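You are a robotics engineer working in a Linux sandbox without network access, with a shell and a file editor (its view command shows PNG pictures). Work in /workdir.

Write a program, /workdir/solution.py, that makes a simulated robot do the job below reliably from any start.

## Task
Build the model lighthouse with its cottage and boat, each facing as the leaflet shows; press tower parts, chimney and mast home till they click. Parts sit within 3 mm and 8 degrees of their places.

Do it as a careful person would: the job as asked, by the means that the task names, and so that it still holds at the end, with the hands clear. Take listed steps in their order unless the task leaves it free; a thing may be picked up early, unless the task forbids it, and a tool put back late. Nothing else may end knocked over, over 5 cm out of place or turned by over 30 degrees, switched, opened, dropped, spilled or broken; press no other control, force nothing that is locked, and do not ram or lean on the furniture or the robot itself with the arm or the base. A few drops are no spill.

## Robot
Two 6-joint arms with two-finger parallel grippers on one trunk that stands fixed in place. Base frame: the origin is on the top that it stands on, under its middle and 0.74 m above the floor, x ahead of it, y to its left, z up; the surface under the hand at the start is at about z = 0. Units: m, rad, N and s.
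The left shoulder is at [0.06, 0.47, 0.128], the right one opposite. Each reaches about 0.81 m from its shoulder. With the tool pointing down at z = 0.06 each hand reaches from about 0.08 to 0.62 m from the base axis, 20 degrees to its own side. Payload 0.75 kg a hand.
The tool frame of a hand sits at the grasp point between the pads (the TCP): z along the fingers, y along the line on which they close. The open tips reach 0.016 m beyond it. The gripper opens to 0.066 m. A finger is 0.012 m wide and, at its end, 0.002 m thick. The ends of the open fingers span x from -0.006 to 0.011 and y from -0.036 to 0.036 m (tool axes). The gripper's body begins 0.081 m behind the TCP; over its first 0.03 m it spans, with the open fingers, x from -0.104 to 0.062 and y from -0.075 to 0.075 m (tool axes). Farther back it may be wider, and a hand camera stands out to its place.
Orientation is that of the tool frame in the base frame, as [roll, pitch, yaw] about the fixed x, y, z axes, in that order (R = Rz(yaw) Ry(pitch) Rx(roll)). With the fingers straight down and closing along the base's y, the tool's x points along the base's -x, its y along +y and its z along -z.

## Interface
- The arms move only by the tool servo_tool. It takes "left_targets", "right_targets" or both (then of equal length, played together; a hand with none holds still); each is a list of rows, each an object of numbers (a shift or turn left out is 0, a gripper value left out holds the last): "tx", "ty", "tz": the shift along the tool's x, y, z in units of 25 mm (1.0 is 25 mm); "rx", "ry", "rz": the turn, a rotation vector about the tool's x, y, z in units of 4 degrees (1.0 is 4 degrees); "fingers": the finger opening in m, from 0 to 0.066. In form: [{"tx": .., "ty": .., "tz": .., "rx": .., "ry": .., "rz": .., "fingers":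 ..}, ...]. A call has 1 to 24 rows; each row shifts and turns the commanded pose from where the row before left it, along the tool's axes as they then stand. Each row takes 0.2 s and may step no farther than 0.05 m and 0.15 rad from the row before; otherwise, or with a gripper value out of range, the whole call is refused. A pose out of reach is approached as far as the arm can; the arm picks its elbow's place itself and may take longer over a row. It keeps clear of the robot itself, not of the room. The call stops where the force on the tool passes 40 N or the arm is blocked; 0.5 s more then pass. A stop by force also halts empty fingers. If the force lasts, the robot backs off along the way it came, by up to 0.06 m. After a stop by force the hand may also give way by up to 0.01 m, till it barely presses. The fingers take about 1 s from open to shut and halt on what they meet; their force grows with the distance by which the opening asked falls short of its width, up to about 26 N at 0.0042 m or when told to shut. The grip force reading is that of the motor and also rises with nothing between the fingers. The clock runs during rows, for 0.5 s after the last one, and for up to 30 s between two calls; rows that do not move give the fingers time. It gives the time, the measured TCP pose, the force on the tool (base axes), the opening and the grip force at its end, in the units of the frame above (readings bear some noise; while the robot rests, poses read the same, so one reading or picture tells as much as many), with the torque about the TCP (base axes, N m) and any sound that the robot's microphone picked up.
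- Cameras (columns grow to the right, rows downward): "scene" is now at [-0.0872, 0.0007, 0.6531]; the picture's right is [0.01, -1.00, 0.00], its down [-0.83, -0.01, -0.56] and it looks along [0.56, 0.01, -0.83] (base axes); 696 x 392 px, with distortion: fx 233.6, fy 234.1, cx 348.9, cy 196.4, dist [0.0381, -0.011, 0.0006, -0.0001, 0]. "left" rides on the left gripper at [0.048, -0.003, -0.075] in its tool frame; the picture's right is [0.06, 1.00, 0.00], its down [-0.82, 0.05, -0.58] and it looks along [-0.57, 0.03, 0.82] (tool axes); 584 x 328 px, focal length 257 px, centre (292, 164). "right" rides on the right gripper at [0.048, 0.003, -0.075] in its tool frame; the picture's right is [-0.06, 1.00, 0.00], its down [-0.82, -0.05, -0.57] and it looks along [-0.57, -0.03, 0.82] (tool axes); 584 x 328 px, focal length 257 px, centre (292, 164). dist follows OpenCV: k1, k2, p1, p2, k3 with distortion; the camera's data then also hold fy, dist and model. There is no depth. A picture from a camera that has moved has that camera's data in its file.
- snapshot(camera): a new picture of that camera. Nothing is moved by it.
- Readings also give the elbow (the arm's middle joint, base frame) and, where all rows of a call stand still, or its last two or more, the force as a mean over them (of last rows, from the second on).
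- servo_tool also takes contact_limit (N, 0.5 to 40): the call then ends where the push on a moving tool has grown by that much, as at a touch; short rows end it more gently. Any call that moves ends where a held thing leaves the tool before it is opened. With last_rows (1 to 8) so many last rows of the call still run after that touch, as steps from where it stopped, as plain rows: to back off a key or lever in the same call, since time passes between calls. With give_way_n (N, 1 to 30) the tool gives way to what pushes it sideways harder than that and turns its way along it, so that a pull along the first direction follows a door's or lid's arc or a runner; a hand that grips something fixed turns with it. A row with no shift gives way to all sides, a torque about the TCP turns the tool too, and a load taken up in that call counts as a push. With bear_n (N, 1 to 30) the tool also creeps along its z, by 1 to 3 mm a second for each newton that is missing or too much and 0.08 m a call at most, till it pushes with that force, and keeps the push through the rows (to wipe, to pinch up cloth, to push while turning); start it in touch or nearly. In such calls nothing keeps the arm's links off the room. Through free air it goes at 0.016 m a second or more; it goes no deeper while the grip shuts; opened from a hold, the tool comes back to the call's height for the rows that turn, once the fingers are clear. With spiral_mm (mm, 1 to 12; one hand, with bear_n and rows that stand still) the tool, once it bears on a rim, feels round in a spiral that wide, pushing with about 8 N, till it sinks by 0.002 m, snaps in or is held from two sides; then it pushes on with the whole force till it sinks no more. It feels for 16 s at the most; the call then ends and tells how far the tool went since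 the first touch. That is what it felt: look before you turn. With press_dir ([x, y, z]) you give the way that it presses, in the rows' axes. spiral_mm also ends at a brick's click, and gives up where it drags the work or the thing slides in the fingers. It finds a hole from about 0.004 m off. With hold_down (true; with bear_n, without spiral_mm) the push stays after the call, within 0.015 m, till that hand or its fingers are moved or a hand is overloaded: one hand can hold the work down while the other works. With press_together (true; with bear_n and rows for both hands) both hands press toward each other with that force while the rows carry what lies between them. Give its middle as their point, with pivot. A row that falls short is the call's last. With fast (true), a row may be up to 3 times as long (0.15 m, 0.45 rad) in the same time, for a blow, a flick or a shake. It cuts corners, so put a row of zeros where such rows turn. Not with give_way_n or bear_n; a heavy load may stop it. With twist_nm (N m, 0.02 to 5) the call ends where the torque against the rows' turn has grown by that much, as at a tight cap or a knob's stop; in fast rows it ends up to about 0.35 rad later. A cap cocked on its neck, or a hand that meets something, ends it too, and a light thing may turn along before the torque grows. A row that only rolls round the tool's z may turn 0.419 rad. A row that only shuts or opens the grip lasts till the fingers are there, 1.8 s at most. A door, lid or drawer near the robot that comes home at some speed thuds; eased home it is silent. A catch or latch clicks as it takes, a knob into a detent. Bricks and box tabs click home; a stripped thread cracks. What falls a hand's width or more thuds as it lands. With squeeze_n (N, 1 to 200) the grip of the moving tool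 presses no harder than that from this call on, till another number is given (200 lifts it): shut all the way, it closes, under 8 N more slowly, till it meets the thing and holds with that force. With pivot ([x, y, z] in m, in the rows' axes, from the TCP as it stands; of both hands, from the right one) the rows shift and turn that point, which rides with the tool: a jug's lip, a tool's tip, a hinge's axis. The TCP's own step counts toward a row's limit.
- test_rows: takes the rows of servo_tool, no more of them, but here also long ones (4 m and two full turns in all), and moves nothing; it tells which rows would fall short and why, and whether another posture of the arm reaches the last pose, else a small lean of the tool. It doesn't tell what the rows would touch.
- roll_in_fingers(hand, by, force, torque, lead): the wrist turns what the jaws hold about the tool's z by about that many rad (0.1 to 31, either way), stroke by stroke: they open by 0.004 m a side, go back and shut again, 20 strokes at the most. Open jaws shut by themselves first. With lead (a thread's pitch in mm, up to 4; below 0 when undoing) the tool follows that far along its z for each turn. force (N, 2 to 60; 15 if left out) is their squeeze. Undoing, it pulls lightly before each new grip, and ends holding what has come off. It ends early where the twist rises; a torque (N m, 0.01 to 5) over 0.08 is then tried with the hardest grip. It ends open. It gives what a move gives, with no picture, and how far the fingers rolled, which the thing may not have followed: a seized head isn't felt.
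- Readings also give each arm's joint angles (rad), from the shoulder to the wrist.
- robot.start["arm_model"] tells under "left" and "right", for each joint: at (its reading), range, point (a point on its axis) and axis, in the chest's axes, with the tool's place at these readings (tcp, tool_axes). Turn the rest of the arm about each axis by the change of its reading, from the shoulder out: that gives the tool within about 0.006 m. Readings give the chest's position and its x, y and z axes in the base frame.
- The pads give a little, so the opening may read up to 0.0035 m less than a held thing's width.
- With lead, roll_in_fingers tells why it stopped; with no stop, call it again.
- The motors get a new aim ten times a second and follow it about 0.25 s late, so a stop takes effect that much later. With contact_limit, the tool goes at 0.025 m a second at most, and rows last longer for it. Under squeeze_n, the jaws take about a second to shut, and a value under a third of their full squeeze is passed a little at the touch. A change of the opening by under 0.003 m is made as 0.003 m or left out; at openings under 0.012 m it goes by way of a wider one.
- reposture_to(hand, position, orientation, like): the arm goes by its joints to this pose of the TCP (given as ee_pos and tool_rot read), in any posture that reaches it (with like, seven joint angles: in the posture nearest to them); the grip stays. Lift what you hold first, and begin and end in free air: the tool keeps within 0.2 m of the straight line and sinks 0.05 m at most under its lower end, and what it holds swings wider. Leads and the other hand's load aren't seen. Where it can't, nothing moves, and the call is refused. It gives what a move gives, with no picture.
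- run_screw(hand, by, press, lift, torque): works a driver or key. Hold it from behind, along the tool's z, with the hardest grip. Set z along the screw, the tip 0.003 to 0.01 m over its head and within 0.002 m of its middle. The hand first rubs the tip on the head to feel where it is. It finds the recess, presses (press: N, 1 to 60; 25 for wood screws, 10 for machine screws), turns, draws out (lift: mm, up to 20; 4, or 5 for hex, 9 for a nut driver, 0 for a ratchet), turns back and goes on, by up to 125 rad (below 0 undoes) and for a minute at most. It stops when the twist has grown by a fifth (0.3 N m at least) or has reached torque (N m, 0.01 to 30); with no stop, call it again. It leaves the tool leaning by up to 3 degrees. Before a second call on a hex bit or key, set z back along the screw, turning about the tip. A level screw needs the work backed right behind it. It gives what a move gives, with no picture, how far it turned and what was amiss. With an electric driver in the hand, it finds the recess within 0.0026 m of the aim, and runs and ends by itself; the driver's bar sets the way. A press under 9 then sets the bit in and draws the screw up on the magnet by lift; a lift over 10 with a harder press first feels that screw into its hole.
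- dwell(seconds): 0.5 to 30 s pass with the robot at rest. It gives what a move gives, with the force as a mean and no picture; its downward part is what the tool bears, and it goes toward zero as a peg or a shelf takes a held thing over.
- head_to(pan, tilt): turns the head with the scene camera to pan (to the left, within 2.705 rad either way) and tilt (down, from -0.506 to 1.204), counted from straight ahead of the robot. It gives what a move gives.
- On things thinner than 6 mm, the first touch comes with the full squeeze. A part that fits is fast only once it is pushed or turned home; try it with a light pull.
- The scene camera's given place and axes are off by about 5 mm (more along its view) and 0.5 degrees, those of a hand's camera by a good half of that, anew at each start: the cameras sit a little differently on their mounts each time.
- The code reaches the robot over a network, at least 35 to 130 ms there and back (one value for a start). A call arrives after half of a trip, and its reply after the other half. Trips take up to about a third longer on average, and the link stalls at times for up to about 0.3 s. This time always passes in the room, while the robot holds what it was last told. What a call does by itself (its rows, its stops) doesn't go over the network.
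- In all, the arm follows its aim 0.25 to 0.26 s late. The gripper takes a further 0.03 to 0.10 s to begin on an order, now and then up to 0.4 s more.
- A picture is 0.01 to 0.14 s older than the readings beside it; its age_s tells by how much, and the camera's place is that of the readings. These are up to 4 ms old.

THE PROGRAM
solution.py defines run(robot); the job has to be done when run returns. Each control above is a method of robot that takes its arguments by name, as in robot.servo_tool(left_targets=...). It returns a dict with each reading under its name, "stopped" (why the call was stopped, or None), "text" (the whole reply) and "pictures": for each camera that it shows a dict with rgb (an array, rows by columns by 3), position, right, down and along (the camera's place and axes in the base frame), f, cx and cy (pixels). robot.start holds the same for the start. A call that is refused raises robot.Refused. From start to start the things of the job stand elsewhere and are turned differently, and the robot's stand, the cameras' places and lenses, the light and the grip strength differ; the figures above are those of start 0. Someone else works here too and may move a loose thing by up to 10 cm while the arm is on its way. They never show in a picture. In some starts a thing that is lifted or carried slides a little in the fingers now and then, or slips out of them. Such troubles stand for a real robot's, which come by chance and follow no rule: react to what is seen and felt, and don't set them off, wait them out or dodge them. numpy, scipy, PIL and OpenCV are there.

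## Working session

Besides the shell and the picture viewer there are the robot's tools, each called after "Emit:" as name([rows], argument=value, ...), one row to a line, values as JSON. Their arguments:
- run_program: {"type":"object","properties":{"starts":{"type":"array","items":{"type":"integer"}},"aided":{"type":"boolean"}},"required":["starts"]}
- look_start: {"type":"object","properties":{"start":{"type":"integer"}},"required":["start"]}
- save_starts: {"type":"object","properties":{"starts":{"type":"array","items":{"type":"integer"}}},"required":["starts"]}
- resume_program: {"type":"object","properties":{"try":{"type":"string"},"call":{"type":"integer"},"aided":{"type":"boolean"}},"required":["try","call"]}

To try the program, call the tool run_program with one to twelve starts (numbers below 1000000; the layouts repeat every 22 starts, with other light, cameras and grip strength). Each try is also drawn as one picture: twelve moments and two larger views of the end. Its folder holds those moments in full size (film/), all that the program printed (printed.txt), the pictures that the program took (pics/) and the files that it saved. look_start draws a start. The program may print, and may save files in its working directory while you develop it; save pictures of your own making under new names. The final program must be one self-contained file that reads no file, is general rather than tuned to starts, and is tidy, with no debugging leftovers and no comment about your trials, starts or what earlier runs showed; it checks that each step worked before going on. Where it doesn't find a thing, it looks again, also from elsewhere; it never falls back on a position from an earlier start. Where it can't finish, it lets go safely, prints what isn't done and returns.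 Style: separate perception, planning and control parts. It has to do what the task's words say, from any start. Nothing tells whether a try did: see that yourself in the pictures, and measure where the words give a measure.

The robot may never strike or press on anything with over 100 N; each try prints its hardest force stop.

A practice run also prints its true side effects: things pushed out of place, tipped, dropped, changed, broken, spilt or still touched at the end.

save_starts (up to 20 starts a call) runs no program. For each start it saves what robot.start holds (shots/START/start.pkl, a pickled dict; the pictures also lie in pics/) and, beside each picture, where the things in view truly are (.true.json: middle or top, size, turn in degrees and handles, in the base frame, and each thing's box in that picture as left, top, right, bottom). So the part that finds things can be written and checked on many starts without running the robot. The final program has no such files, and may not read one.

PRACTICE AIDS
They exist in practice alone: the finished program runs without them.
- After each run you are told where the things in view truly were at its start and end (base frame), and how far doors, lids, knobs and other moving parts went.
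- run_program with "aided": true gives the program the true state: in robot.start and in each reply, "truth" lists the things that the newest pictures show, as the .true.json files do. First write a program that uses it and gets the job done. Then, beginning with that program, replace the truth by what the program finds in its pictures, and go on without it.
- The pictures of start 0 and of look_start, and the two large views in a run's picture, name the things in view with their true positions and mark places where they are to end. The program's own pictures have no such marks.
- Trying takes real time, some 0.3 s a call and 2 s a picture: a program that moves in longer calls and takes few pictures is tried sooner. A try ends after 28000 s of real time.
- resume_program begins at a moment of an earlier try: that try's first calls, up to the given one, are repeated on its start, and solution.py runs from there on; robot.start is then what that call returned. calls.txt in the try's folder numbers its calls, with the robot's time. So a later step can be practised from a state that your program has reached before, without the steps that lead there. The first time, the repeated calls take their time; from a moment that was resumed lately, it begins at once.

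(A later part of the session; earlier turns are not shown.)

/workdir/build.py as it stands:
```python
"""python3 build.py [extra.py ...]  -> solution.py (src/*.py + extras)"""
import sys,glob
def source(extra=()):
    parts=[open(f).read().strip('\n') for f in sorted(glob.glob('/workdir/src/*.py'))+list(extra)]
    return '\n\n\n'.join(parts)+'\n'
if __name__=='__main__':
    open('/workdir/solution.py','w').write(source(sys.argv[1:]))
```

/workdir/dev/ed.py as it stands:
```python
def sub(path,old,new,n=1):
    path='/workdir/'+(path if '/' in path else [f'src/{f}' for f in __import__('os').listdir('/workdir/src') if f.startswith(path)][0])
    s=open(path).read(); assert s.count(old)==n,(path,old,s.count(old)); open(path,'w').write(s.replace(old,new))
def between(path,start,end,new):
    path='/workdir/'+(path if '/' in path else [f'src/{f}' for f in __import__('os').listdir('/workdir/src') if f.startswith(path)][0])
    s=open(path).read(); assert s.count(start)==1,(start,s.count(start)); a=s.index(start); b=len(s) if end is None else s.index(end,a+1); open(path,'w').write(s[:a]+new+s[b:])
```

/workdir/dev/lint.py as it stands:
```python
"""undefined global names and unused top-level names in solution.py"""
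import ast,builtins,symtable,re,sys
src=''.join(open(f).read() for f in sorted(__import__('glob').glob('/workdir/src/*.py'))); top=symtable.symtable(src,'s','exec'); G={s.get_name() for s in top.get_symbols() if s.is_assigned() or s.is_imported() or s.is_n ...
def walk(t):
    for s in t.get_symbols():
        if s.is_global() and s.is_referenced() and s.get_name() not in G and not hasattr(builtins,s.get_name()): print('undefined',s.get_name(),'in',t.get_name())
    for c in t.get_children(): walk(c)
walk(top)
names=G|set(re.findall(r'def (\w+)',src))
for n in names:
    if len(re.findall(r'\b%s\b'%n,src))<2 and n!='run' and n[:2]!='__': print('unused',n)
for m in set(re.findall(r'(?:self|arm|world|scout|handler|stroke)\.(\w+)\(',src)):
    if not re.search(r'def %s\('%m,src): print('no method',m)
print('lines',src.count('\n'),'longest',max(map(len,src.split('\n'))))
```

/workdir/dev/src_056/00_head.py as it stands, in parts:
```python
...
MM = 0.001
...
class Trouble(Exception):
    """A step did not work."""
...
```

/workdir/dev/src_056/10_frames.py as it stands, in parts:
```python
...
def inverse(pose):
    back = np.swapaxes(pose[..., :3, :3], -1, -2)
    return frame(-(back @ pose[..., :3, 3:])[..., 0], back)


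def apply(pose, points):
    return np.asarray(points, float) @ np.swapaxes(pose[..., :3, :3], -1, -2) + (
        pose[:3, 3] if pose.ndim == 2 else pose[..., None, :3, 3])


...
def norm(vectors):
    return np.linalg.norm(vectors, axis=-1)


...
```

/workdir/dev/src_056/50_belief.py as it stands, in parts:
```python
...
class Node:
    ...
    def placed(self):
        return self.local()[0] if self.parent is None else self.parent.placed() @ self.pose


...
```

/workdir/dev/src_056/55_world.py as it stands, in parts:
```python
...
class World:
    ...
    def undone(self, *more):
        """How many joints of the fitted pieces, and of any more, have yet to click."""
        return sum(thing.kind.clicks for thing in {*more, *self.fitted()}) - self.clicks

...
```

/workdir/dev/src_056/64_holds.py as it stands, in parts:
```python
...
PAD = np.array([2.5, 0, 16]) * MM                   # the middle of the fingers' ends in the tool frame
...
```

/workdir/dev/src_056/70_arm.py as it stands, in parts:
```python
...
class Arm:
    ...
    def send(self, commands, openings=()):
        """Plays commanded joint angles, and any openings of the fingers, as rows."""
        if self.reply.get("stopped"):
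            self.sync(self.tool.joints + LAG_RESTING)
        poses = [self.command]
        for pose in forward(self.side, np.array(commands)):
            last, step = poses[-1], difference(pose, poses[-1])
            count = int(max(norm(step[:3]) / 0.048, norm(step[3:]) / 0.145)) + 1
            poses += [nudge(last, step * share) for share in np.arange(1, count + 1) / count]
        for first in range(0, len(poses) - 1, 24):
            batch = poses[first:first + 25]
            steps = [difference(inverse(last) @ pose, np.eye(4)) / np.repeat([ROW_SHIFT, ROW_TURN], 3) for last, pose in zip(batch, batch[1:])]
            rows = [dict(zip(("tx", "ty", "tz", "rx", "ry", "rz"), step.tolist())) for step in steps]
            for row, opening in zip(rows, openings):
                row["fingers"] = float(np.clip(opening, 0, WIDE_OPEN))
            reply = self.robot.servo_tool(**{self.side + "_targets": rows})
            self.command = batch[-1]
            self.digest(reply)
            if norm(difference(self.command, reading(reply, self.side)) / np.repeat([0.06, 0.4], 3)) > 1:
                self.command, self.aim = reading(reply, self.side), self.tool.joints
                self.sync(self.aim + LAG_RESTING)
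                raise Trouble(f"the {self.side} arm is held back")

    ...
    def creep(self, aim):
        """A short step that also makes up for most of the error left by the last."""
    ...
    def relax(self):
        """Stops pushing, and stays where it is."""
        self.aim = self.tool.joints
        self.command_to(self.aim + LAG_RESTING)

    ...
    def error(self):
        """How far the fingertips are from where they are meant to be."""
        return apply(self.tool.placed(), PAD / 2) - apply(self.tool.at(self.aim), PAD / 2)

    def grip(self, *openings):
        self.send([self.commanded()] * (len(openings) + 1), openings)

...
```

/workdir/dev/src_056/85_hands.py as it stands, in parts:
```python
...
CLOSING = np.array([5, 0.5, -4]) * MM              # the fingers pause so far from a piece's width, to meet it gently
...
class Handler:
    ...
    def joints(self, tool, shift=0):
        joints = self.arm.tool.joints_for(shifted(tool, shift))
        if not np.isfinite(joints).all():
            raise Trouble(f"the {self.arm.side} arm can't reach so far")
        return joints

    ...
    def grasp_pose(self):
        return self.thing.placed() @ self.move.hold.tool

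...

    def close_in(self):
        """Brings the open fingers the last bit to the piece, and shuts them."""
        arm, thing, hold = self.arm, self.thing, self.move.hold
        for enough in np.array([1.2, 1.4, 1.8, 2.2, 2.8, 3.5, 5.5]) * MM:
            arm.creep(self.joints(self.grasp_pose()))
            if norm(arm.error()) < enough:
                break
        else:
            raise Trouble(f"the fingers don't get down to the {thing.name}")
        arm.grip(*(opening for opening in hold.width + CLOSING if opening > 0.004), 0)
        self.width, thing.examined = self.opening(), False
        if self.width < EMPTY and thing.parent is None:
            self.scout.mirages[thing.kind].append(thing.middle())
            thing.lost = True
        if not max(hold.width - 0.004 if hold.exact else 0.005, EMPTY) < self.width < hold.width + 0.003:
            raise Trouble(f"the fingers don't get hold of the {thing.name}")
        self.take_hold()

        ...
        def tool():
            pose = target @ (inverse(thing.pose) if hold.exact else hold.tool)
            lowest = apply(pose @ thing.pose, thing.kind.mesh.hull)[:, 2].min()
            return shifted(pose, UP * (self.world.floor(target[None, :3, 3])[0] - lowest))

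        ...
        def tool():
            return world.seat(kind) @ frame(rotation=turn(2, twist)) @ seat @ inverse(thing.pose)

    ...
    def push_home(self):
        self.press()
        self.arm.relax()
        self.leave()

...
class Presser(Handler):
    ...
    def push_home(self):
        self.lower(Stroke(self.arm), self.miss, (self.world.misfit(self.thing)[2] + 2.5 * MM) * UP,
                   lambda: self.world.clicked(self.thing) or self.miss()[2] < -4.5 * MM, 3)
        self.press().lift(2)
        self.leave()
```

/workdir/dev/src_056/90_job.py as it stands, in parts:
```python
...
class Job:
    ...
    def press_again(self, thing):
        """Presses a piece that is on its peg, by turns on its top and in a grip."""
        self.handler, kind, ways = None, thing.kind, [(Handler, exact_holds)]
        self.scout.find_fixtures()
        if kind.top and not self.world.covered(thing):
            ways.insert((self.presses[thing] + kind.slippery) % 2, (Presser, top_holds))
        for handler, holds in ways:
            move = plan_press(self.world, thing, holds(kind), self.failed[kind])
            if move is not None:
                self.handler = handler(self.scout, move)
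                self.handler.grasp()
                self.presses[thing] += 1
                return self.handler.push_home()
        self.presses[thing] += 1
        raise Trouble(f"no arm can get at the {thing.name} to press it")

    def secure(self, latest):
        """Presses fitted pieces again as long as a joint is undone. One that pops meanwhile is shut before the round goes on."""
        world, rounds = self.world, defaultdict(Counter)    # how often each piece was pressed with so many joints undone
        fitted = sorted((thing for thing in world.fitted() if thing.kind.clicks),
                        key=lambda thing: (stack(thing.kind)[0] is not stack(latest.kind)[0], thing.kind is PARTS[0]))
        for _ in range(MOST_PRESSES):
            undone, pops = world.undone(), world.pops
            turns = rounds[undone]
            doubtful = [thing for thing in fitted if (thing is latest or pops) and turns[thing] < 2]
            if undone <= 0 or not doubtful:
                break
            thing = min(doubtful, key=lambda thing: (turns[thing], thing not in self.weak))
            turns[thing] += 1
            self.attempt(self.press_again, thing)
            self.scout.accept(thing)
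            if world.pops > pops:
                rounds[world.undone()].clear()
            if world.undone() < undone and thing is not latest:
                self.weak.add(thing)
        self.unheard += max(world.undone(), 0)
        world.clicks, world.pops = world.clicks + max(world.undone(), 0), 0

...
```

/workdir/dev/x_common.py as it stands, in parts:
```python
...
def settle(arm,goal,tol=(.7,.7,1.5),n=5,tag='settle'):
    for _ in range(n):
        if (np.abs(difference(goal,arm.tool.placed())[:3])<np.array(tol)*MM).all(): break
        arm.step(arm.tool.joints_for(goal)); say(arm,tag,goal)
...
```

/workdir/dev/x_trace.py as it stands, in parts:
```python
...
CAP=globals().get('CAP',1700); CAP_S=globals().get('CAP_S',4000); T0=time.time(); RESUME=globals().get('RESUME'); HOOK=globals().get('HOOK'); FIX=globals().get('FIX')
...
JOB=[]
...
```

```bash
cd /workdir && export OMP_NUM_THREADS=1 OPENBLAS_NUM_THREADS=1; python3 dev/sm.py 056_start185 | cut -c1-200 | sed -n '/cottage/,/1438/p' | head -60; grep -v "stops so far" /tmp/a.txt | grep reach | cut -c1-200 | sort | uniq -c | sort -rn | head; sed -n 1,257p src/55_world.py
```

```text
  955 examine cottage   0.71 m721 0.70 m3007 True
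  964 cottage L35 > 36 x1 p9 
  1015 inspect cottage   True [-0.6 0.1 -0.1 | -0.7 -0.7 0.3] [-0.6 0.1 -0.1 | -0.7 -0.7 0.3]
  1026 examine roof   0.65 m3790 True
  1032 roof L20   [T1051 something is in the way of the left hand]
  1051 back off  
  1058 examine roof   0.61 m3968 True
  1062 roof L10   [T1080 something is in the way of the left hand]
  1080 back off  
  1087 examine roof   0.65 m4029 True
  1091 roof L20   [T1111 something is in the way of the left hand]
  1111 back off  
  1118 examine roof   0.58 0.61 m8340 True
  1126 roof L10   [T1146 something is in the way of the left hand]
  1146 back off  
  1153 examine roof   0.70 m4336 True
  1156 roof L10   [T1176 something is in the way of the left hand]
  1176 back off  
  1183 examine roof   0.55 0.60 m9102 True
  1191 roof L30   [T1210 something is in the way of the left hand]
  1210 back off  
  1217 examine roof   0.61 m4003 True
  1221 roof L30   [T1243 something is in the way of the left hand]
  1243 back off  
  1250 examine roof   0.57 0.60 m8426 True
  1258 roof L0 > DOWN 0  
  1307 examine roof   0.70 m5400 True
  1310 roof L35 > 34 x1 p9 
  1368 inspect roof   True [-0.5 0.5 0.5 | -0.1 0.3 -0.5] [-0.5 0.5 0.5 | -0.1 0.3 -0.5]
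  1376 chimney L-35 > 55 x1 p30 
  1438 inspect chimney   True [0.7 -0.5 1.5 | -0.5 -0.9 -0.1]
      1 056_start194 768 servo_tool right hand out of reach, appro row 1 (row 1: the arm can't take that pose from this posture; short by 0.0 m and 0.052 rad) [0.773, 0.634, 0.0, 0.843, -0.051, 0.7, 0.019]
# ======================================================================================
# Perception: the world
# ======================================================================================

def reading(reply, side):
    return frame(reply[side + "_ee_pos"], Rotation.from_euler("xyz", reply[side + "_tool_rot"]).as_matrix())


def joints_in(reply, side):
    """The joint angles; the pose is read more finely than the joints are."""
    coarse, fine = np.delete(reply[side + "_joint angles"], 2), backward(side, reading(reply, side))
    return fine if np.abs(fine - coarse).max() < 0.03 else coarse


@dataclass(eq=False)
class Shot:
    """A hand camera's picture with the state of its arm."""
    view: View
    side: str
    joints: np.ndarray
    qualities: dict = field(default_factory=dict)    # of the fit of each thing
    absent: list = field(default_factory=list)       # the things that should show plainly, but don't

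    def sight(self, target):
        return unit(target - self.view.pose[:3, 3])


class Ground:
    """A map of the table: how far each place is from its edge, and from clutter that lies on it."""

    CELL, CLUTTER_TOP = 0.005, 0.15

    def __init__(self):
        self.low = WORKSPACE[0] - WORKSPACE[1] - 0.2
        self.shape = np.rint(2 * (WORKSPACE[1] + 0.2) / self.CELL).astype(int)
        self.inland, self.room = np.ones(self.shape), np.ones(self.shape)

    def survey(self, view, things, middle):
        """Maps the table that has these things on it and lies around the middle."""
        places = np.pad(np.moveaxis(np.indices(self.shape), 0, -1) * self.CELL + self.low, ((0, 0), (0, 0), (0, 1)))
        edges = [table_edge(view, (middle[0] + 0.07, 0, 0), 0, 0.5)]
        edges += [table_edge(view, (WORKSPACE[0, 0], SHOULDER[side][1], 0), -SENSE[side] * 90 * DEG, 0.3) for side in SIDES]
        self.inland = np.min([distance - places @ outward for outward, distance in edges], 0)
        pixels = view.pixels(places)
        free = view.usable & ~view.cover([apply(thing.placed(), thing.kind.mesh.hull) for thing in things], 2)
        oddness = norm((view.lookup(view.tones(), pixels) - PALETTE["table"][:3]) / (0.12, 0.16, 1))
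        own = (np.min([norm(places - SHOULDER[side]) for side in SIDES], 0) < 0.24) | (places[..., 0] < 0.15)
        clutter = opened((self.inland > 0) & view.lookup(free, pixels) & (oddness > 2.5) & ~own, 13)
        clutter |= np.abs(places[..., 1]) > WORKSPACE[1, 1] + 0.12
        self.room = np.minimum(cv2.distanceTransform((~clutter).astype("u1"), cv2.DIST_L2, 5) * self.CELL, 1)

    def cells(self, points):
        return tuple(np.clip(np.rint((points[:, :2] - self.low) / self.CELL).astype(int), 0, self.shape - 1).T)

    def distance(self, points):
        """How far points are from the table and the clutter on it."""
        return np.minimum(points[:, 2], np.hypot(self.room[self.cells(points)], np.maximum(points[:, 2] - self.CLUTTER_TOP, 0)))

    def firm(self, points, margin):
        return self.inland[self.cells(points)] > margin


def table_edge(view, start, azimuth, half_length):
    """The line, going out from a start toward about this azimuth, at which the table's warm colour ends: its normal and its distance."""
    axes, distances = turn(2, azimuth + np.arange(-9, 9.1, 1.5) * DEG), np.arange(0, 0.5, 0.005)
    lines = np.stack(np.meshgrid(distances, np.arange(-half_length, half_length, 0.01), 0, indexing="ij"), -1)[:, :, 0]
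    inner, outer = (view.lookup(view.tones(), view.pixels((lines + (gap, 0, 0)) @ np.swapaxes(axes, 1, 2)[:, None] + start))
                    for gap in (-0.012, 0.012))
    steps = np.clip((inner - outer) @ (1, -1, 0), -0.25, 0.25).mean(-1)
    angle, distance = np.unravel_index(steps.argmax(), steps.shape)
    return axes[angle, :, 0], distances[distance] + axes[angle, :, 0] @ start


def opened(mask, width):
    """The parts of a mask that are at least so many cells wide."""
    return cv2.morphologyEx(mask.astype("u1"), cv2.MORPH_OPEN, cv2.getStructuringElement(cv2.MORPH_ELLIPSE, (width, width))) > 0


class World:
    """What is known about the things on the table, the arms and their cameras."""

    def __init__(self, start):
        self.belief, self.things, self.ground = Belief(), {}, Ground()
        self.tools = {side: Tool(self.belief, side, joints_in(start, side)) for side in SIDES}
        self.openings = {side: start[side + "_opening"] for side in SIDES}
        self.casts = {side: [] for side in SIDES}
        self.clicks = 0        # the joints that have snapped home and not popped out
        self.pops = 0          # the joints that have popped out since all were last shut
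        self.mounts = {side: inverse(reading(start, side)) @ View(start["pictures"][side]).pose for side in SIDES}
        self.cameras = {side: Node(self.belief, self.mounts[side], MOUNT_DOUBT, self.tools[side]) for side in SIDES}

    def put(self, name, kind, pose, covariance, beside=None):
        """Enters a thing, or gives a known one a fresh place. The covariance may be relative to another node."""
        if name not in self.things:
            self.things[name] = Thing(self.belief, name, kind, pose, covariance)
        thing = self.things[name]
        thing.pose, thing.parent, thing.lost = pose if beside is None else inverse(beside.placed()) @ pose, beside, False
        self.belief.reset(thing.slots, np.zeros((6, 6)))
        self.belief.attach(thing, None, covariance)
        return thing

    def loosen(self, thing, noise):
        """Allows for a thing having shifted by so much (base frame)."""
        self.belief.attach(thing, thing.parent, noise)

    def hear(self, reply):
        sounds = reply.get("heard") or ""
        self.clicks += sounds.count("snap") - sounds.count("pop")
        self.pops += sounds.count("pop")
        return reply

    def fitted(self):
        return [self.things[kind.name] for kind in PARTS if kind.name in self.things and self.things[kind.name].home]

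    def undone(self, *more):
        """How many joints of the fitted pieces, and of any more, have yet to click."""
        return sum(thing.kind.clicks for thing in {*more, *self.fitted()}) - self.clicks

    def clicked(self, thing):
        return thing.kind.clicks and self.undone(thing) <= 0

    def present(self):
        return [thing for thing in self.things.values() if thing.known()]

    def knows(self, name):
        return name in self.things and self.things[name].known()

    def held(self, side):
        return [thing for thing in self.present() if thing.parent is self.tools[side]]

    def covered(self, thing):
        return any(other.parent is thing for other in self.present())

    def near(self, place, reach):
        """The things within reach of a place, nearest first."""
        distances = {thing: norm(thing.middle() - place) - thing.kind.mesh.radius for thing in self.present()}
        return sorted((thing for thing in distances if distances[thing] < reach), key=distances.get)

    def seat(self, kind):
        """Where a piece belongs."""
        return self.things[kind.on].placed() @ frame(np.array(kind.seat) * MM)

    def own_seat(self, thing):
        """Of the poses in which a piece sits in its place, the one nearest to how it is turned now."""
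        kind = thing.kind
        seats = self.seat(kind) @ frame(rotation=turn(2, np.arange(0, 360, 1 if kind.round else 360 / kind.fold) * DEG))
        if kind.reversible:
            seats = np.r_[seats, seats @ frame(2 * kind.mesh.middle, turn(1, np.pi))]
        return seats[(seats[:, :3, :3] * thing.placed()[:3, :3]).sum((1, 2)).argmax()]

    def misfit(self, thing):
        """How far the lower end of a piece is from its place, and how far the piece is tilted and turned."""
        place, seat = self.seat(thing.kind)[:3, 3], self.own_seat(thing)
        return np.r_[apply(thing.placed() @ inverse(seat), place) - place, difference(thing.placed(), seat)[3:]]

    def sits(self, thing, height=2.6 * MM, tilt=6 * DEG):
        """Whether a piece is on its peg, no more than so high over its place and so much tilted."""
        miss = self.misfit(thing)
        return norm(miss[:2]) < 2.8 * MM and miss[2] < height and norm(miss[3:5]) < tilt and abs(miss[5]) < 7.5 * DEG

    def on_peg(self, thing):
        return self.sits(thing, (thing.kind.depth - 2) * MM) or self.sits(thing, (thing.kind.depth - 4) * MM, 16 * DEG)

    def reseat(self, thing, height, covariance):
        """Supposes a piece to be at a height over its place."""
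        support = self.things[thing.kind.on]
        thing.pose, thing.parent = inverse(support.placed()) @ shifted(self.own_seat(thing), UP * height), support
        thing.lost = False
        self.belief.reset(thing.slots, covariance)

    def floor(self, points):
        """The height of the table, tray, island or fitted piece under points."""
        heights = np.zeros(len(points))
        for thing in self.present():
            base = sum(kind.seat[2] for kind in stack(thing.kind)) * MM
            for pose, half, radius in thing.kind.solids if thing.home or thing.kind.name in ("tray", "island") else ():
                if half[:2].min() > (0.006 if thing.home else 0.02):
                    outside = np.abs(apply(inverse(thing.placed() @ pose), points)[:, :2]) - half[:2]
                    heights = np.maximum(heights, (base + pose[2, 3] + half[2]) * (norm(np.maximum(outside + radius, 0)) <= radius))
        return heights

    def bodies(self, without=None):
        return [(thing.kind.mesh, thing.placed()) for thing in self.present() if thing is not without]

    def take(self, picture, side):
        """Makes a shot of a hand camera's picture, with the fingers masked."""
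        view, tool = View(picture, self.casts[side]), self.tools[side]
        joints = backward(side, view.pose @ inverse(self.mounts[side]))
        if np.abs(joints - tool.joints).max() < 0.05:
            tool.note(joints)
        view.pose = self.cameras[side].placed()
        view.usable &= ~view.cover([apply(tool.placed(), cloud) for cloud in finger_hulls(self.openings[side])], 2)
        return Shot(view, side, tool.joints)

    def views(self, shots):
        """The views of shots, placed by what is now known about the arms."""
        for shot in shots:
            shot.view.pose = self.tools[shot.side].at(shot.joints) @ self.cameras[shot.side].pose
        return [shot.view for shot in shots]

    def match(self, view, camera, thing, slack=0):
        """Fits a thing in a view. Gives None if it is out of sight."""
        pose, matrix = self.belief.relative(thing, camera)
        bodies = [(thing.kind.mesh, pose)] + self.bodies(thing)
        outline = view.outline(bodies)
        length = 0 if outline is None else len(outline.points) * outline.gap
        if length < 30 or (length < 150 and outline.share < 0.2):
            return None
        held = thing.parent is camera.parent    # the looks at a held piece share their errors, and the hand shades it
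        prior = matrix @ self.belief.covariance @ matrix.T + (1 + 2 * held) * view.bias(thing.kind.mesh, pose, outline) + slack
        fit = register(view, bodies, prior, outline)
        if fit is None:
            return None
        colours = 1 if held else colour_match(view, [(thing.kind.mesh, fit.pose)] + bodies[1:]) / 0.45
        found = Match(matrix, prior, difference(fit.pose, pose), fit.information,
                      fit.quality * np.clip(colours, 0.6 * thing.kind.mesh.pale, 1), outline.share)
        if surprise(found.step, prior) > 30:
            found.quality = 0.0
        return found

    def sight(self, shot, thing, slack=None):
        """Fits a thing in a shot and learns from it; slack is how far it may have been shifted since it was last seen.

        Gives the quality of the fit, or None if the thing is out of sight.
        """
        view, camera = shot.view, self.cameras[shot.side]
        view.pose = camera.placed()
        found = self.match(view, camera, thing)
        if found is None:
            return None
        freer = None if slack is None else self.match(view, camera, thing, slack)
        if freer and surprise(freer.step, found.prior) > 14:
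            steady = thing.parent is camera.parent and found.quality > thing.clarity - 0.06
            lead = 0.2 if steady and surprise(freer.step - found.step, found.prior) > 14 else -0.03
            if freer.quality > max(found.quality + lead, GOOD_FIT):
                self.loosen(thing, slack)
                found = self.match(view, camera, thing) or found
        if found.quality > GOOD_FIT:
            self.belief.absorb(found.matrix, found.prior, found.step, found.information)
            view.pose, thing.clarity = camera.placed(), found.quality
        shot.qualities[thing.name] = found.quality
        if found.quality < thing.faintest and found.share > 0.45:
            shot.absent.append(thing)
        return found.quality


@dataclass
class Match:
    matrix: np.ndarray          # how the thing's pose, judged from the camera, depends on the state
    prior: np.ndarray
    step: np.ndarray            # from the expected pose to the one that fits
    information: np.ndarray
    quality: float
    share: float                # how much of the thing's edges is in sight


MOUNT_DOUBT = spread(1.6 * MM, 0.25 * DEG)
```

```bash
cd /workdir && export OMP_NUM_THREADS=1 OPENBLAS_NUM_THREADS=1; cat dev/t114.py; python3 dev/t114.py 056_start185 1470 1496 left | cut -c1-190; grep -n "chimney" src/20_shapes.py; for r in runs/056_start* runs/050_start*; do python3 dev/sm.py $(basename $r) | grep -E "^ *[0-9]+ chimney" | grep -v DOWN | cut -c1-70 | sed "s/^/$(basename $r) /"; done
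```

```text
import sys; sys.path.insert(0,'/workdir/dev')
from ll import load_log
import numpy as np
ST,LL=load_log(sys.argv[1]); LL=[l for l in LL if l[2] is not None]
for i in range(int(sys.argv[2]),int(sys.argv[3])+1):
    n,k,r=LL[i-1]; s=sys.argv[4]; rows=k.get(s+'_targets')
    print(i,n,len(rows or []),rows and np.round(np.sum([[w[c] for c in('tx','ty','tz','rx','ry','rz')] for w in rows],0)*[25,25,25,4,4,4],1),r.get(s+'_joint angles'),r.get(s+'_ee_pos'),r.get(s+'_contact_force'),r.get('stopped'),[ (a,b) for a,b in r.items() if a not in ST and a not in('heard','stopped','pictures')])
1470 servo_tool 1 [2.  0.2 1.6 0.  0.4 0.2] [0.693, 0.749, 0.0, 0.902, 0.216, 0.88, -0.384] [0.5476, 0.0216, 0.123] [0.5, -0.4, 9.1] None [("left joints allow a turn about the tool's z of", 
1471 servo_tool 2 [ 5.  -0.2  4.5  0.1  0.8 -0. ] [0.695, 0.752, 0.0, 0.899, 0.209, 0.885, -0.382] [0.5481, 0.0219, 0.1223] [-11.1, 9.6, 6.8] None [("left joints allow a turn about the tool'
1472 servo_tool 2 [ 5.5 -0.6  5.2  0.2  0.9 -0. ] [0.695, 0.752, 0.0, 0.897, 0.209, 0.885, -0.382] [0.5482, 0.0218, 0.1222] [-5.2, 4.2, 10.5] None [("left joints allow a turn about the tool'
1473 servo_tool 2 [ 6.4 -1.3  3.8  0.4  1.3  0. ] [0.695, 0.754, 0.0, 0.89, 0.209, 0.899, -0.386] [0.5465, 0.022, 0.1217] [2.5, -2.1, 15.8] None [("left joints allow a turn about the tool's 
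1474 servo_tool 1 [ 0.5  1.6  4.6 -0.4 -0.5 -0. ] [0.689, 0.754, 0.0, 0.901, 0.209, 0.869, -0.386] [0.5514, 0.0228, 0.1215] [10.1, -7.4, 21.1] None [("left joints allow a turn about the tool
1475 servo_tool 1 [ 1.6 -2.9  0.2  0.3  0.6  0.1] [0.691, 0.754, 0.0, 0.901, 0.211, 0.874, -0.386] [0.5501, 0.0224, 0.1212] [5.3, -5.0, 19.5] None [("left joints allow a turn about the tool'
1476 servo_tool 1 [ 0.7 -1.8 -0.2  0.2  0.3  0.1] [0.695, 0.752, 0.0, 0.897, 0.209, 0.885, -0.386] [0.5477, 0.0218, 0.1213] [-0.6, 3.1, 18.6] None [("left joints allow a turn about the tool'
1477 servo_tool 2 [ 7.9 -1.7  3.9  0.5  1.8  0. ] [0.695, 0.752, 0.0, 0.897, 0.209, 0.894, -0.391] [0.5468, 0.0223, 0.1214] [9.9, -7.7, 22.9] None [("left joints allow a turn about the tool'
1478 servo_tool 1 [-0.5  1.4  3.4 -0.4 -0.6  0. ] [0.696, 0.754, 0.0, 0.902, 0.206, 0.888, -0.389] [0.5466, 0.0226, 0.1186] [7.2, -4.3, 24.0] None [("left joints allow a turn about the tool'
1479 servo_tool 1 [-1.  -0.1 -0.1 -0.  -0.3  0. ] [0.696, 0.754, 0.0, 0.902, 0.206, 0.888, -0.389] [0.5463, 0.0223, 0.1185] [5.5, -4.0, 24.0] None [("left joints allow a turn about the tool'
1480 servo_tool 1 [-0.8  0.2 -0.1 -0.1 -0.2 -0. ] [0.696, 0.754, 0.0, 0.902, 0.206, 0.888, -0.389] [0.5459, 0.0219, 0.1186] [-4.3, 4.1, 19.9] None [("left joints allow a turn about the tool'
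1481 servo_tool 1 [-0.8  0.5 -0.1 -0.1 -0.2 -0. ] [0.696, 0.754, 0.0, 0.902, 0.206, 0.887, -0.389] [0.546, 0.0216, 0.1186] [3.0, -0.2, 22.1] None [("left joints allow a turn about the tool's
1482 servo_tool 2 [ 7.6 -1.1  4.1  0.4  1.6 -0. ] [0.7, 0.752, 0.0, 0.908, 0.206, 0.885, -0.389] [0.5443, 0.0209, 0.1184] [5.8, -5.1, 26.6] None [("left joints allow a turn about the tool's 
1483 servo_tool 1 [-2.2  1.7 -2.  -0.2 -0.5 -0.1] [0.7, 0.75, 0.0, 0.908, 0.206, 0.888, -0.389] [0.5439, 0.0209, 0.1182] [-4.3, 2.0, 21.2] None [("left joints allow a turn about the tool's z
1484 servo_tool 1 [-0.7  2.   0.6 -0.2 -0.4 -0.1] [0.7, 0.75, 0.0, 0.908, 0.206, 0.887, -0.389] [0.5439, 0.0208, 0.1183] [5.1, -2.5, 26.0] None [("left joints allow a turn about the tool's z
1485 servo_tool 1 [-1.3  2.  -0.4 -0.2 -0.4 -0.1] [0.698, 0.752, 0.0, 0.906, 0.204, 0.881, -0.389] [0.5454, 0.021, 0.1186] [5.2, -2.7, 27.7] None [("left joints allow a turn about the tool's
1486 servo_tool 1 [ 0.4  2.3  4.3 -0.4 -0.5 -0.1] [0.695, 0.752, 0.0, 0.909, 0.201, 0.866, -0.387] [0.5492, 0.0222, 0.1182] [-3.4, 4.8, 25.9] None [("left joints allow a turn about the tool'
1487 servo_tool 1 [ 1.  -1.5  0.5  0.2  0.3  0. ] [0.695, 0.754, 0.0, 0.909, 0.199, 0.86, -0.387] [0.5505, 0.0224, 0.1186] [-2.4, 2.6, 25.0] None [("left joints allow a turn about the tool's
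1488 servo_tool 1 [ 1.6 -2.4  0.7  0.3  0.5  0.1] [0.693, 0.754, 0.0, 0.911, 0.199, 0.859, -0.387] [0.5514, 0.0229, 0.1183] [-3.9, 6.3, 24.3] None [("left joints allow a turn about the tool'
1489 servo_tool 1 [ 1.4 -3.   0.3  0.3  0.5  0.2] [0.695, 0.754, 0.0, 0.908, 0.202, 0.869, -0.391] [0.549, 0.022, 0.1183] [-4.1, 4.3, 24.5] None [("left joints allow a turn about the tool's 
1490 servo_tool 2 [ 8.5 -2.8  4.   0.6  2.   0.1] [0.702, 0.752, 0.0, 0.906, 0.204, 0.89, -0.391] [0.5434, 0.0209, 0.1181] [-0.1, -1.7, 29.9] None [("left joints allow a turn about the tool'
1491 servo_tool 1 [-2.9  2.5 -1.9 -0.4 -0.7 -0.1] [0.7, 0.75, 0.0, 0.911, 0.204, 0.883, -0.394] [0.5439, 0.0209, 0.1182] [13.1, -10.7, 34.6] None [("left joints allow a turn about the tool's
1492 servo_tool 18 [-61.3   4.5 -60.4  -1.8 -10.1   0.2] [0.698, 0.747, 0.0, 0.892, 0.211, 0.883, -0.379] [0.5468, 0.0186, 0.1284] [3.4, -3.0, -2.7] None [("left joints allow a turn about th
1493 servo_tool 2 [-0.  0.  0. -0.  0.  0.] [0.698, 0.747, 0.0, 0.892, 0.216, 0.881, -0.38] [0.5468, 0.018, 0.1286] [10.2, -8.9, -0.2] None [('left_mean force', [9.11, -7.84, -0.65]), ('righ
1494 servo_tool 1 [ 2.1 -0.5 -1.2 -0.1  0.9  0.6] [0.698, 0.747, 0.0, 0.899, 0.206, 0.881, -0.38] [0.5469, 0.0199, 0.1258] [20.1, -15.5, -0.3] None [("left joints allow a turn about the tool
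1495 servo_tool 2 [-1.7 -1.1 -4.8  0.2  0.6  0.5] [0.698, 0.742, 0.0, 0.899, 0.197, 0.913, -0.382] [0.5432, 0.0236, 0.1251] [1.0, -0.6, -6.9] None [("left joints allow a turn about the tool'
1496 servo_tool 2 [-6.4 -0.3 -6.2 -0.  -0.3  0.2] [0.7, 0.742, 0.0, 0.862, 0.195, 0.939, -0.38] [0.5437, 0.0214, 0.1374] [-1.8, 2.0, -5.9] None [("left joints allow a turn about the tool's z
227:    chimney = [lathe([(3.5, 8), (3.5, 0), (6.3, 0), (6.3, 16), (3.5, 16), (3.5, 8)], ["black"] + ["clay"] * 3 + ["black"], count=24)]
235:        Kind("chimney", Mesh(chimney), [drum(6.3, 0, 16)], True, "roof", (17, 0, 28.6), 9.4, True, ((0, 12.6, (0, 0, 9), 4.5),),
056_start163   1030 chimney L-35 > 55 x1 p9  snap
056_start169   1255 chimney L-45 > 45 x1 p18  snap
056_start176   1037 chimney L47 pinch   [T1059 something is in the way of the left 
056_start176   1073 chimney L-45   islan@1085:.03 [T1093 something is in the way of
056_start176   1108 chimney L42 pinch   islan@1115:.06 islan@1119:.16 [T1126 someth
056_start176   1137 chimney L-45   islan@1148:.02 [T1158 something is in the way of
056_start176   1243 chimney L-35 > 55 x3 p6  snap
056_start180   1397 chimney L-40 > 51 x1 p12  snap
056_start184   1155 chimney L-30 > 60 x1 p18  snap
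056_start185   1376 chimney L-35 > 55 x1 p30 
056_start185   1447 chimney L36 top x1 p30 
056_start185   1507 chimney L35   [T1527 the fingers don't get hold of the chimney]
056_start185   1534 chimney L-35 x0 p30  [-0.0 -0.0 0.0 | 0.0 -0.0 0.0] owed 1
056_start189   1190 chimney L-40 > 50 x2 p18  snap
056_start191   1045 chimney L-46 > 45 x1 p18  snap pop
056_start191   1112 chimney L41 top x1 p24  snap
056_start193   1212 chimney L-35 > 56 x1 p21  snap
056_start194   1331 chimney L-45 > 46 x1 p15  snap
056_start196   955 chimney L-35 > 56 x1 p12  snap
056_start197   1026 chimney L-42 > 46 x2 p18  snap
050_start155   853 chimney L-35 > 56 x1 p30 
050_start155   933 chimney L25 top x1 p18  snap
050_start158   1450 chimney L-40 > 50 x1 p18  snap
050_start159   1082 chimney L-43 > 41 x1 p18  snap
050_start161   957 chimney L-40 > 51 x1 p12  snap
050_start162   985 chimney L-30 > 60 x1 p9  snap
050_start165   845 chimney L-30 > 60 x1 p21  snap
050_start167   1128 chimney L-45 > 45 x2 p12  snap
050_start172   960 chimney L-45 > 46 x1 p9  snap
050_start174   936 chimney L-35 > 55 x2 p15  snap
050_start175   1120 chimney L-45 > 46 x1 p12  snap
```

```bash
cd /workdir && cat > /tmp/e57.py <<'EOF'
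from ed import *
between('85','    def close_in(self):\n        """Brings the open fingers the last bit','        arm.grip(*(opening','''    def settle(self):
        """Brings the open fingers the last bit to the piece."""
        for enough in np.array([1.2, 1.4, 1.8, 2.2, 2.8, 3.5, 5.5]) * MM:
            self.arm.creep(self.joints(self.grasp_pose()))
            if norm(self.arm.error()) < enough:
                return
        raise Trouble(f"the fingers don't get down to the {self.thing.name}")

    def close_in(self):
        """Shuts the fingers on the piece. If they straddle it but their backs meet something, they are narrowed first."""
        arm, thing, hold = self.arm, self.thing, self.move.hold
        try:
            self.settle()
        except Trouble:
            if abs(apply(inverse(self.grasp_pose()) @ arm.tool.placed(), PAD)[1]) > 2 * MM:
                raise
            arm.relax()
            arm.grip(hold.width + CLOSING[0])
            self.settle()
''')
sub('90','''            doubtful = [thing for thing in fitted if (thing is latest or pops) and turns[thing] < 2]
''','''            doubtful = [thing for thing in fitted if turns[thing] < (2 if pops else 6 if thing is latest else 0)]
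''')
sub('90','''                self.presses[thing] += 1
                return self.handler.push_home()
''','''                self.presses[thing] += 1
                self.handler.push_home()
                if self.world.undone(thing) > self.world.pops:
                    self.failed[kind].append(move)
                return
''')
sub('90','''by turns on its top and in a grip."""''','''by turns on its top and in a grip, and from elsewhere if it won't click."""''')
sub('70','''        if self.reply.get("stopped"):
            self.sync''','''        if self.reply.get("stopped") or any("out of reach" in key for key in self.reply):
            self.sync''')
EOF
PYTHONPATH=dev python3 /tmp/e57.py && python3 dev/lint.py; cat dev/x9.py; cat dev/x5.py; ls runs/056_start185/ck* | tr '\n' ' '; cat dev/x_trace.py | head -70
```

```text
lines 2938 longest 145
RESUME=('046_start143',660); CAP=1300; CAP_S=1800
def FIX(job):
    def show(tag):
        T=SPY.truth
        print(tag,SPY.n,' '.join('%s %.1f/%d'%(short(n)[:4],T[n]['centre'][2]*1e3,T[n]['tilt']) for n in ['island','foot','wide red ring','wide white ring','narrow red ring','narrow white ring','gallery','glass'] if n in T),'owed',job.world.undone())
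    def go(name,H,holds):
        w=job.world; th=w.things[name]; m=plan_press(w,th,holds(th.kind)); c=w.undone()
        if m is None: print(name,'no plan'); return
        job.handler=H(job.scout,m); job.handler.grasp(); job.handler.push_home(); job.scout.accept(th); print(name,H.__name__,c,'->',w.undone())
    def pull(name):
        w=job.world; th=w.things[name]; m=plan_press(w,th,exact_holds(th.kind))
        h=job.handler=Handler(job.scout,m); h.grasp(); a=h.arm; start=a.tool.at(a.aim); show('gripped')
        for dz in (1,2,3,4,5,6,7,8):
            a.creep(h.joints(start,dz*MM*UP)); show('up%d F%s %s'%(dz,np.round(a.reply[a.side+'_contact_force']),a.reply.get('heard')))
    def build():
        job.step(KINDS['glass']); show('start')

        pull('gallery')
        raise SystemError('stop')
    job.build=build; job.wind_up=lambda:None
    globals()['checkpoint']=lambda j:JOB.__setitem__(slice(None),[j])
exec(open('/workdir/dev/x_trace.py').read())
CAP=3000; CAP_S=12000
exec(open('/workdir/dev/x_trace.py').read())
runs/056_start185/ck0058.pkl runs/056_start185/ck0130.pkl runs/056_start185/ck0180.pkl runs/056_start185/ck0243.pkl runs/056_start185/ck0288.pkl runs/056_start185/ck0332.pkl runs/056_start185/ck0376.pkl runs/056_start185/ck0414.pkl runs/056_start185/ck0455.pkl runs/056_start185/ck0464.pkl runs/056_start185/ck0471.pkl runs/056_start185/ck0478.pkl runs/056_start185/ck0536.pkl runs/056_start185/ck0583.pkl runs/056_start185/ck0632.pkl runs/056_start185/ck0674.pkl runs/056_start185/ck0783.pkl runs/056_start185/ck0827.pkl runs/056_start185/ck0869.pkl runs/056_start185/ck0915.pkl runs/056_start185/ck0955.pkl runs/056_start185/ck1015.pkl runs/056_start185/ck1026.pkl runs/056_start185/ck1058.pkl runs/056_start185/ck1087.pkl runs/056_start185/ck1118.pkl runs/056_start185/ck1153.pkl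 runs/056_start185/ck1183.pkl runs/056_start185/ck1217.pkl runs/056_start185/ck1250.pkl runs/056_start185/ck1307.pkl runs/056_start185/ck1368.pkl runs/056_start185/ck1376.pkl runs/056_start185/ck1438.pkl runs/056_start185/ck1498.pkl runs/056_start185/ck1591.pkl runs/056_start185/ck1646.pkl runs/056_start185/ck1709.pkl runs/056_start185/ck1718.pkl runs/056_start185/ck1769.pkl runs/056_start185/ck1796.pkl runs/056_start185/ck1854.pkl runs/056_start185/ck1921.pkl runs/056_start185/ck1930.pkl runs/056_start185/ck1980.pkl runs/056_start185/ck2094.pkl runs/056_start185/ck2137.pkl runs/056_start185/ck2148.pkl # tracing wrapper round the real program: log.txt (details), short prints, overlay pictures v###.jpg, checkpoints ck####.pkl
exec(open('/workdir/dev/aid.py').read())
import sys,pickle,time,traceback,os,io
LOG=open('log.txt','w',buffering=1)
def log(*a): print(*a,file=LOG)
CAP=globals().get('CAP',1700); CAP_S=globals().get('CAP_S',4000); T0=time.time(); RESUME=globals().get('RESUME'); HOOK=globals().get('HOOK'); FIX=globals().get('FIX')
class Spy:
    def __init__(s,robot):
        s.robot,s.start,s.Refused,s.truth,s.n,s.log=robot,robot.start,robot.Refused,{},0,[]; s.see(robot.start)
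    def see(s,r):
        for t in r.get('truth') or []:
            if t['name'] in TRUE: s.truth[TRUE[t['name']]]=dict(t,n=s.n)
    def __getattr__(s,name):
        def call(**kw):
            if s.n>CAP or time.time()-T0>CAP_S: raise SystemError('dev cap')
            try: r=getattr(s.robot,name)(**kw)
            except s.Refused as e: log('REFUSED',s.n,name,e); s.log.append((name,kw,None)); raise
            s.n+=1; s.see(r); s.log.append((name,kw,{k:v for k,v in r.items() if k!='text'} if KEEP else None))
            if r.get('stopped') or r.get('heard'): log('  !!',s.n,(r.get('stopped') or '')[:150],r.get('heard',''))
            return r
        return call
KEEP=True; SPY=None
class Pk(pickle.Pickler):
    def persistent_id(s,o):
        if isinstance(o,Kind): return 'kind:'+o.name
        if isinstance(o,Spy): return 'robot:'
        if isinstance(o,type) and globals().get(o.__name__) is o and o.__name__ not in('Counter','Rotation'): return 'class:'+o.__name__
class Upk(pickle.Unpickler):
    def persistent_load(s,p):
        a,b=p.split(':'); return KINDS[b] if a=='kind' else SPY if a=='robot' else globals()[b]
JOB=[]
def checkpoint(job):
    JOB[:]=[job]
    with open('ck%04d.pkl'%SPY.n,'wb') as f: Pk(f).dump(job)
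def short(n): return n if ' ' not in n else ''.join(x[0] for x in n.split())
def wrap_method(cls,name,before=None,after=None):
    f=getattr(cls,name)
    def g(self,*a,**k):
        if before: before(self,*a,**k)
        r=f(self,*a,**k)
        if after: after(self,r,*a,**k)
        return r
    setattr(cls,name,g)
def true_rel(w,name):
    """error of the estimate, judged from the island"""
    T=SPY.truth
    if name not in T or T[name]['n']!=SPY.n or 'island' not in T: return ''
    k=KINDS[name]; P=inverse(w.things['island'].placed())@w.things[name].placed(); Q=inverse(true_pose(T['island']))
    e=apply(P,k.mesh.middle)-apply(Q,T[name]['centre'])
    if isinstance(w.things[name].parent,Tool) and k.on!='island' and k.on in T and T[k.on]['n']==SPY.n and w.things[k.on].home:
        e=e-(apply(inverse(w.things['island'].placed()),w.things[k.on].middle())-apply(Q,T[k.on]['centre']))
    return ' err[%s]'%' '.join('%.1f'%v for v in true_pose(T['island'])[:3,:3]@e/MM)+(' yaw %.0f'%np.degrees(wrap(heading(P)-heading(Q)-T[name]['yaw']*DEG)))*(not k.round)+' tilt %d/%.0f'%(T[name]['tilt'],np.degrees(np.arccos(np.clip(P[2,2],-1,1))))
FOCUS=[None]
def after_look(s,shot,arm,things,shifted=()):
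    w=s.world; f=FOCUS[0]
    log('  look',SPY.n,arm.side[0],' '.join('%s %.2f%s'%(short(k)[:5],v,'!'*(w.things[k] in shot.absent)) for k,v in shot.qualities.items()),true_rel(w,f.name) if f is not None and not f.lost else '')
    B=w.bodies(); cv2.imwrite('v%04d.jpg'%SPY.n,label(draw(shot.view,B,[i for i,t in enumerate(w.present()) if t.name in shot.qualities],s=1.5),'%d %s'%(SPY.n,f.name if f else '')),[1,88])
wrap_method(Scout,'look',after=after_look)
def state(arm,tag):
    r=arm.reply; s=arm.side; f=FOCUS[0]; w=arm.world; x=''
    if f is not None and f.parent is arm.tool and w.knows(f.kind.on):
        m=w.misfit(f); d=m[:3]/MM
        if norm(d)<60: x=' rel[%.1f %.1f %.1f] tilt %.1f'%(*d,norm(m[3:5])/DEG)
    h=JOB[0].handler if JOB else None
    if isinstance(h,Presser) and norm(h.miss())<.03: x=' rel[%.1f %.1f %.1f]'%tuple(h.miss()/MM)
    log('   ',SPY.n,tag,'e[%.1f %.1f %.1f]'%tuple(arm.error()/MM),'lag',' '.join('%d'%v for v in (arm.commanded()-arm.tool.joints)*1e3),'F %.0f %.0f %.0f'%tuple(r[s+'_contact_force']),'op %.1f'%(r[s+'_opening']/MM),x)
wrap_method(Arm,'creep',after=lambda a,r,*x,**k:state(a,'creep' if k.get('upright',True) else 'lower'))
wrap_method(Arm,'command_to',after=lambda a,r,*x:state(a,'cmd') if sys._getframe(2).f_code.co_name not in('creep','send') else 0)
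wrap_method(Arm,'grip',after=lambda a,r,*x:state(a,'grip'))
wrap_method(Arm,'travel',after=lambda a,r,*x:state(a,'travel'))
```

```bash
cd /workdir && cat > dev/x9.py <<'EOF'
RESUME=('056_start185',1026); CAP=1900; CAP_S=2400
def FIX(job):
    step=job.step
    def limited(kind):
        if kind.name=='boat': raise SystemError('stop')
        step(kind)
    job.step=limited; job.wind_up=lambda:None
    globals()['checkpoint']=lambda j:JOB.__setitem__(slice(None),[j])
exec(open('/workdir/dev/x_trace.py').read())
EOF
python3 build.py dev/x9.py
```

```text
(no output)
```

Emit:
resume_program(try="056_start185", call=1026)

```text
start 185: the program ran to its end; ended at 2275 s after 477 calls; force stops 0; side effects: none; picture: runs/057_start185/film.png
truly, at the start (base frame, m): model island middle [0.516, -0.018, 0.02], turned 14.0 degrees; model beacon middle [0.631, -0.293, 0.02], turned 95.0 degrees; model cottage middle [0.449, 0.21, 0.022], turned 99.0 degrees; cottage roof middle [0.432, 0.348, 0.023], turned -93.0 degrees; model fishing boat middle [0.531, 0.311, 0.018], turned 0.0 degrees; wheelhouse middle [0.632, 0.236, 0.014], turned 97.0 degrees; tower foot middle [0.431, -0.237, 0.028], turned 80.0 degrees; wide red tower ring middle [0.539, -0.384, 0.026], turned 95.0 degrees; wide white tower ring middle [0.62, -0.216, 0.026], turned 95.0 degrees; narrow red tower ring middle [0.527, -0.299, 0.026], turned 95.0 degrees; narrow white tower ring middle [0.638, -0.37, 0.026], turned 95.0 degrees; tower gallery middle [0.439, -0.392, 0.015], turned 95.0 degrees; lantern glass middle [0.432, -0.312, 0.023], turned 95.0 degrees; lantern dome middle [0.525, -0.219, 0.024], turned 95.0 degrees; model chimney middle [0.601, 0.11, 0.007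], turned -58.0 degrees; model mast middle [0.644, 0.206, 0.036], turned 89.0 degrees
truly, at the end (base frame, m): model island middle [0.515, -0.018, 0.02], turned 14.0 degrees; model cottage middle [0.533, 0.021, 0.047], turned 14.0 degrees; cottage roof middle [0.533, 0.022, 0.077], turned 14.0 degrees; model fishing boat middle [0.534, 0.311, 0.018], turned 0.0 degrees; wheelhouse middle [0.635, 0.236, 0.014], turned 97.0 degrees; tower foot middle [0.447, -0.017, 0.054], turned 15.0 degrees; wide red tower ring middle [0.447, -0.017, 0.09], turned 142.0 degrees; wide white tower ring middle [0.447, -0.017, 0.124], turned 120.0 degrees; narrow red tower ring middle [0.447, -0.017, 0.158], turned 149.0 degrees; narrow white tower ring middle [0.447, -0.017, 0.193], turned 149.0 degrees; tower gallery middle [0.447, -0.017, 0.216], turned -171.0 degrees; lantern glass middle [0.447, -0.017, 0.238], turned -147.0 degrees; lantern dome middle [0.447, -0.017, 0.27], turned 152.0 degrees; model chimney middle [0.549, 0.026, 0.095], turned 93.0 degrees; model mast middle [0.646, 0.205, 0.036], turned 89.0 degrees; second lighthouse tray middle [0.547, 0.277, 0.007], turned 89.0 degrees
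Trying again: something is in the way of the left hand
Trying again: something is in the way of the left hand
Trying again: something is in the way of the left hand
Trying again: something is in the way of the left hand
Trying again: something is in the way of the left hand
Trying again: something is in the way of the left hand
, line 2960, in run
    job.build()
    ~~~~~~~~~^^
  File "solution.py", line 2847, in build
    self.step(kind)
    ~~~~~~~~~^^^^^^
  File "solution.py", line 2971, in limited
    if kind.name=='boat': raise SystemError('stop')
                          ^^^^^^^^^^^^^^^^^^^^^^^^^
SystemError: stop

calls 1503 real 989
```

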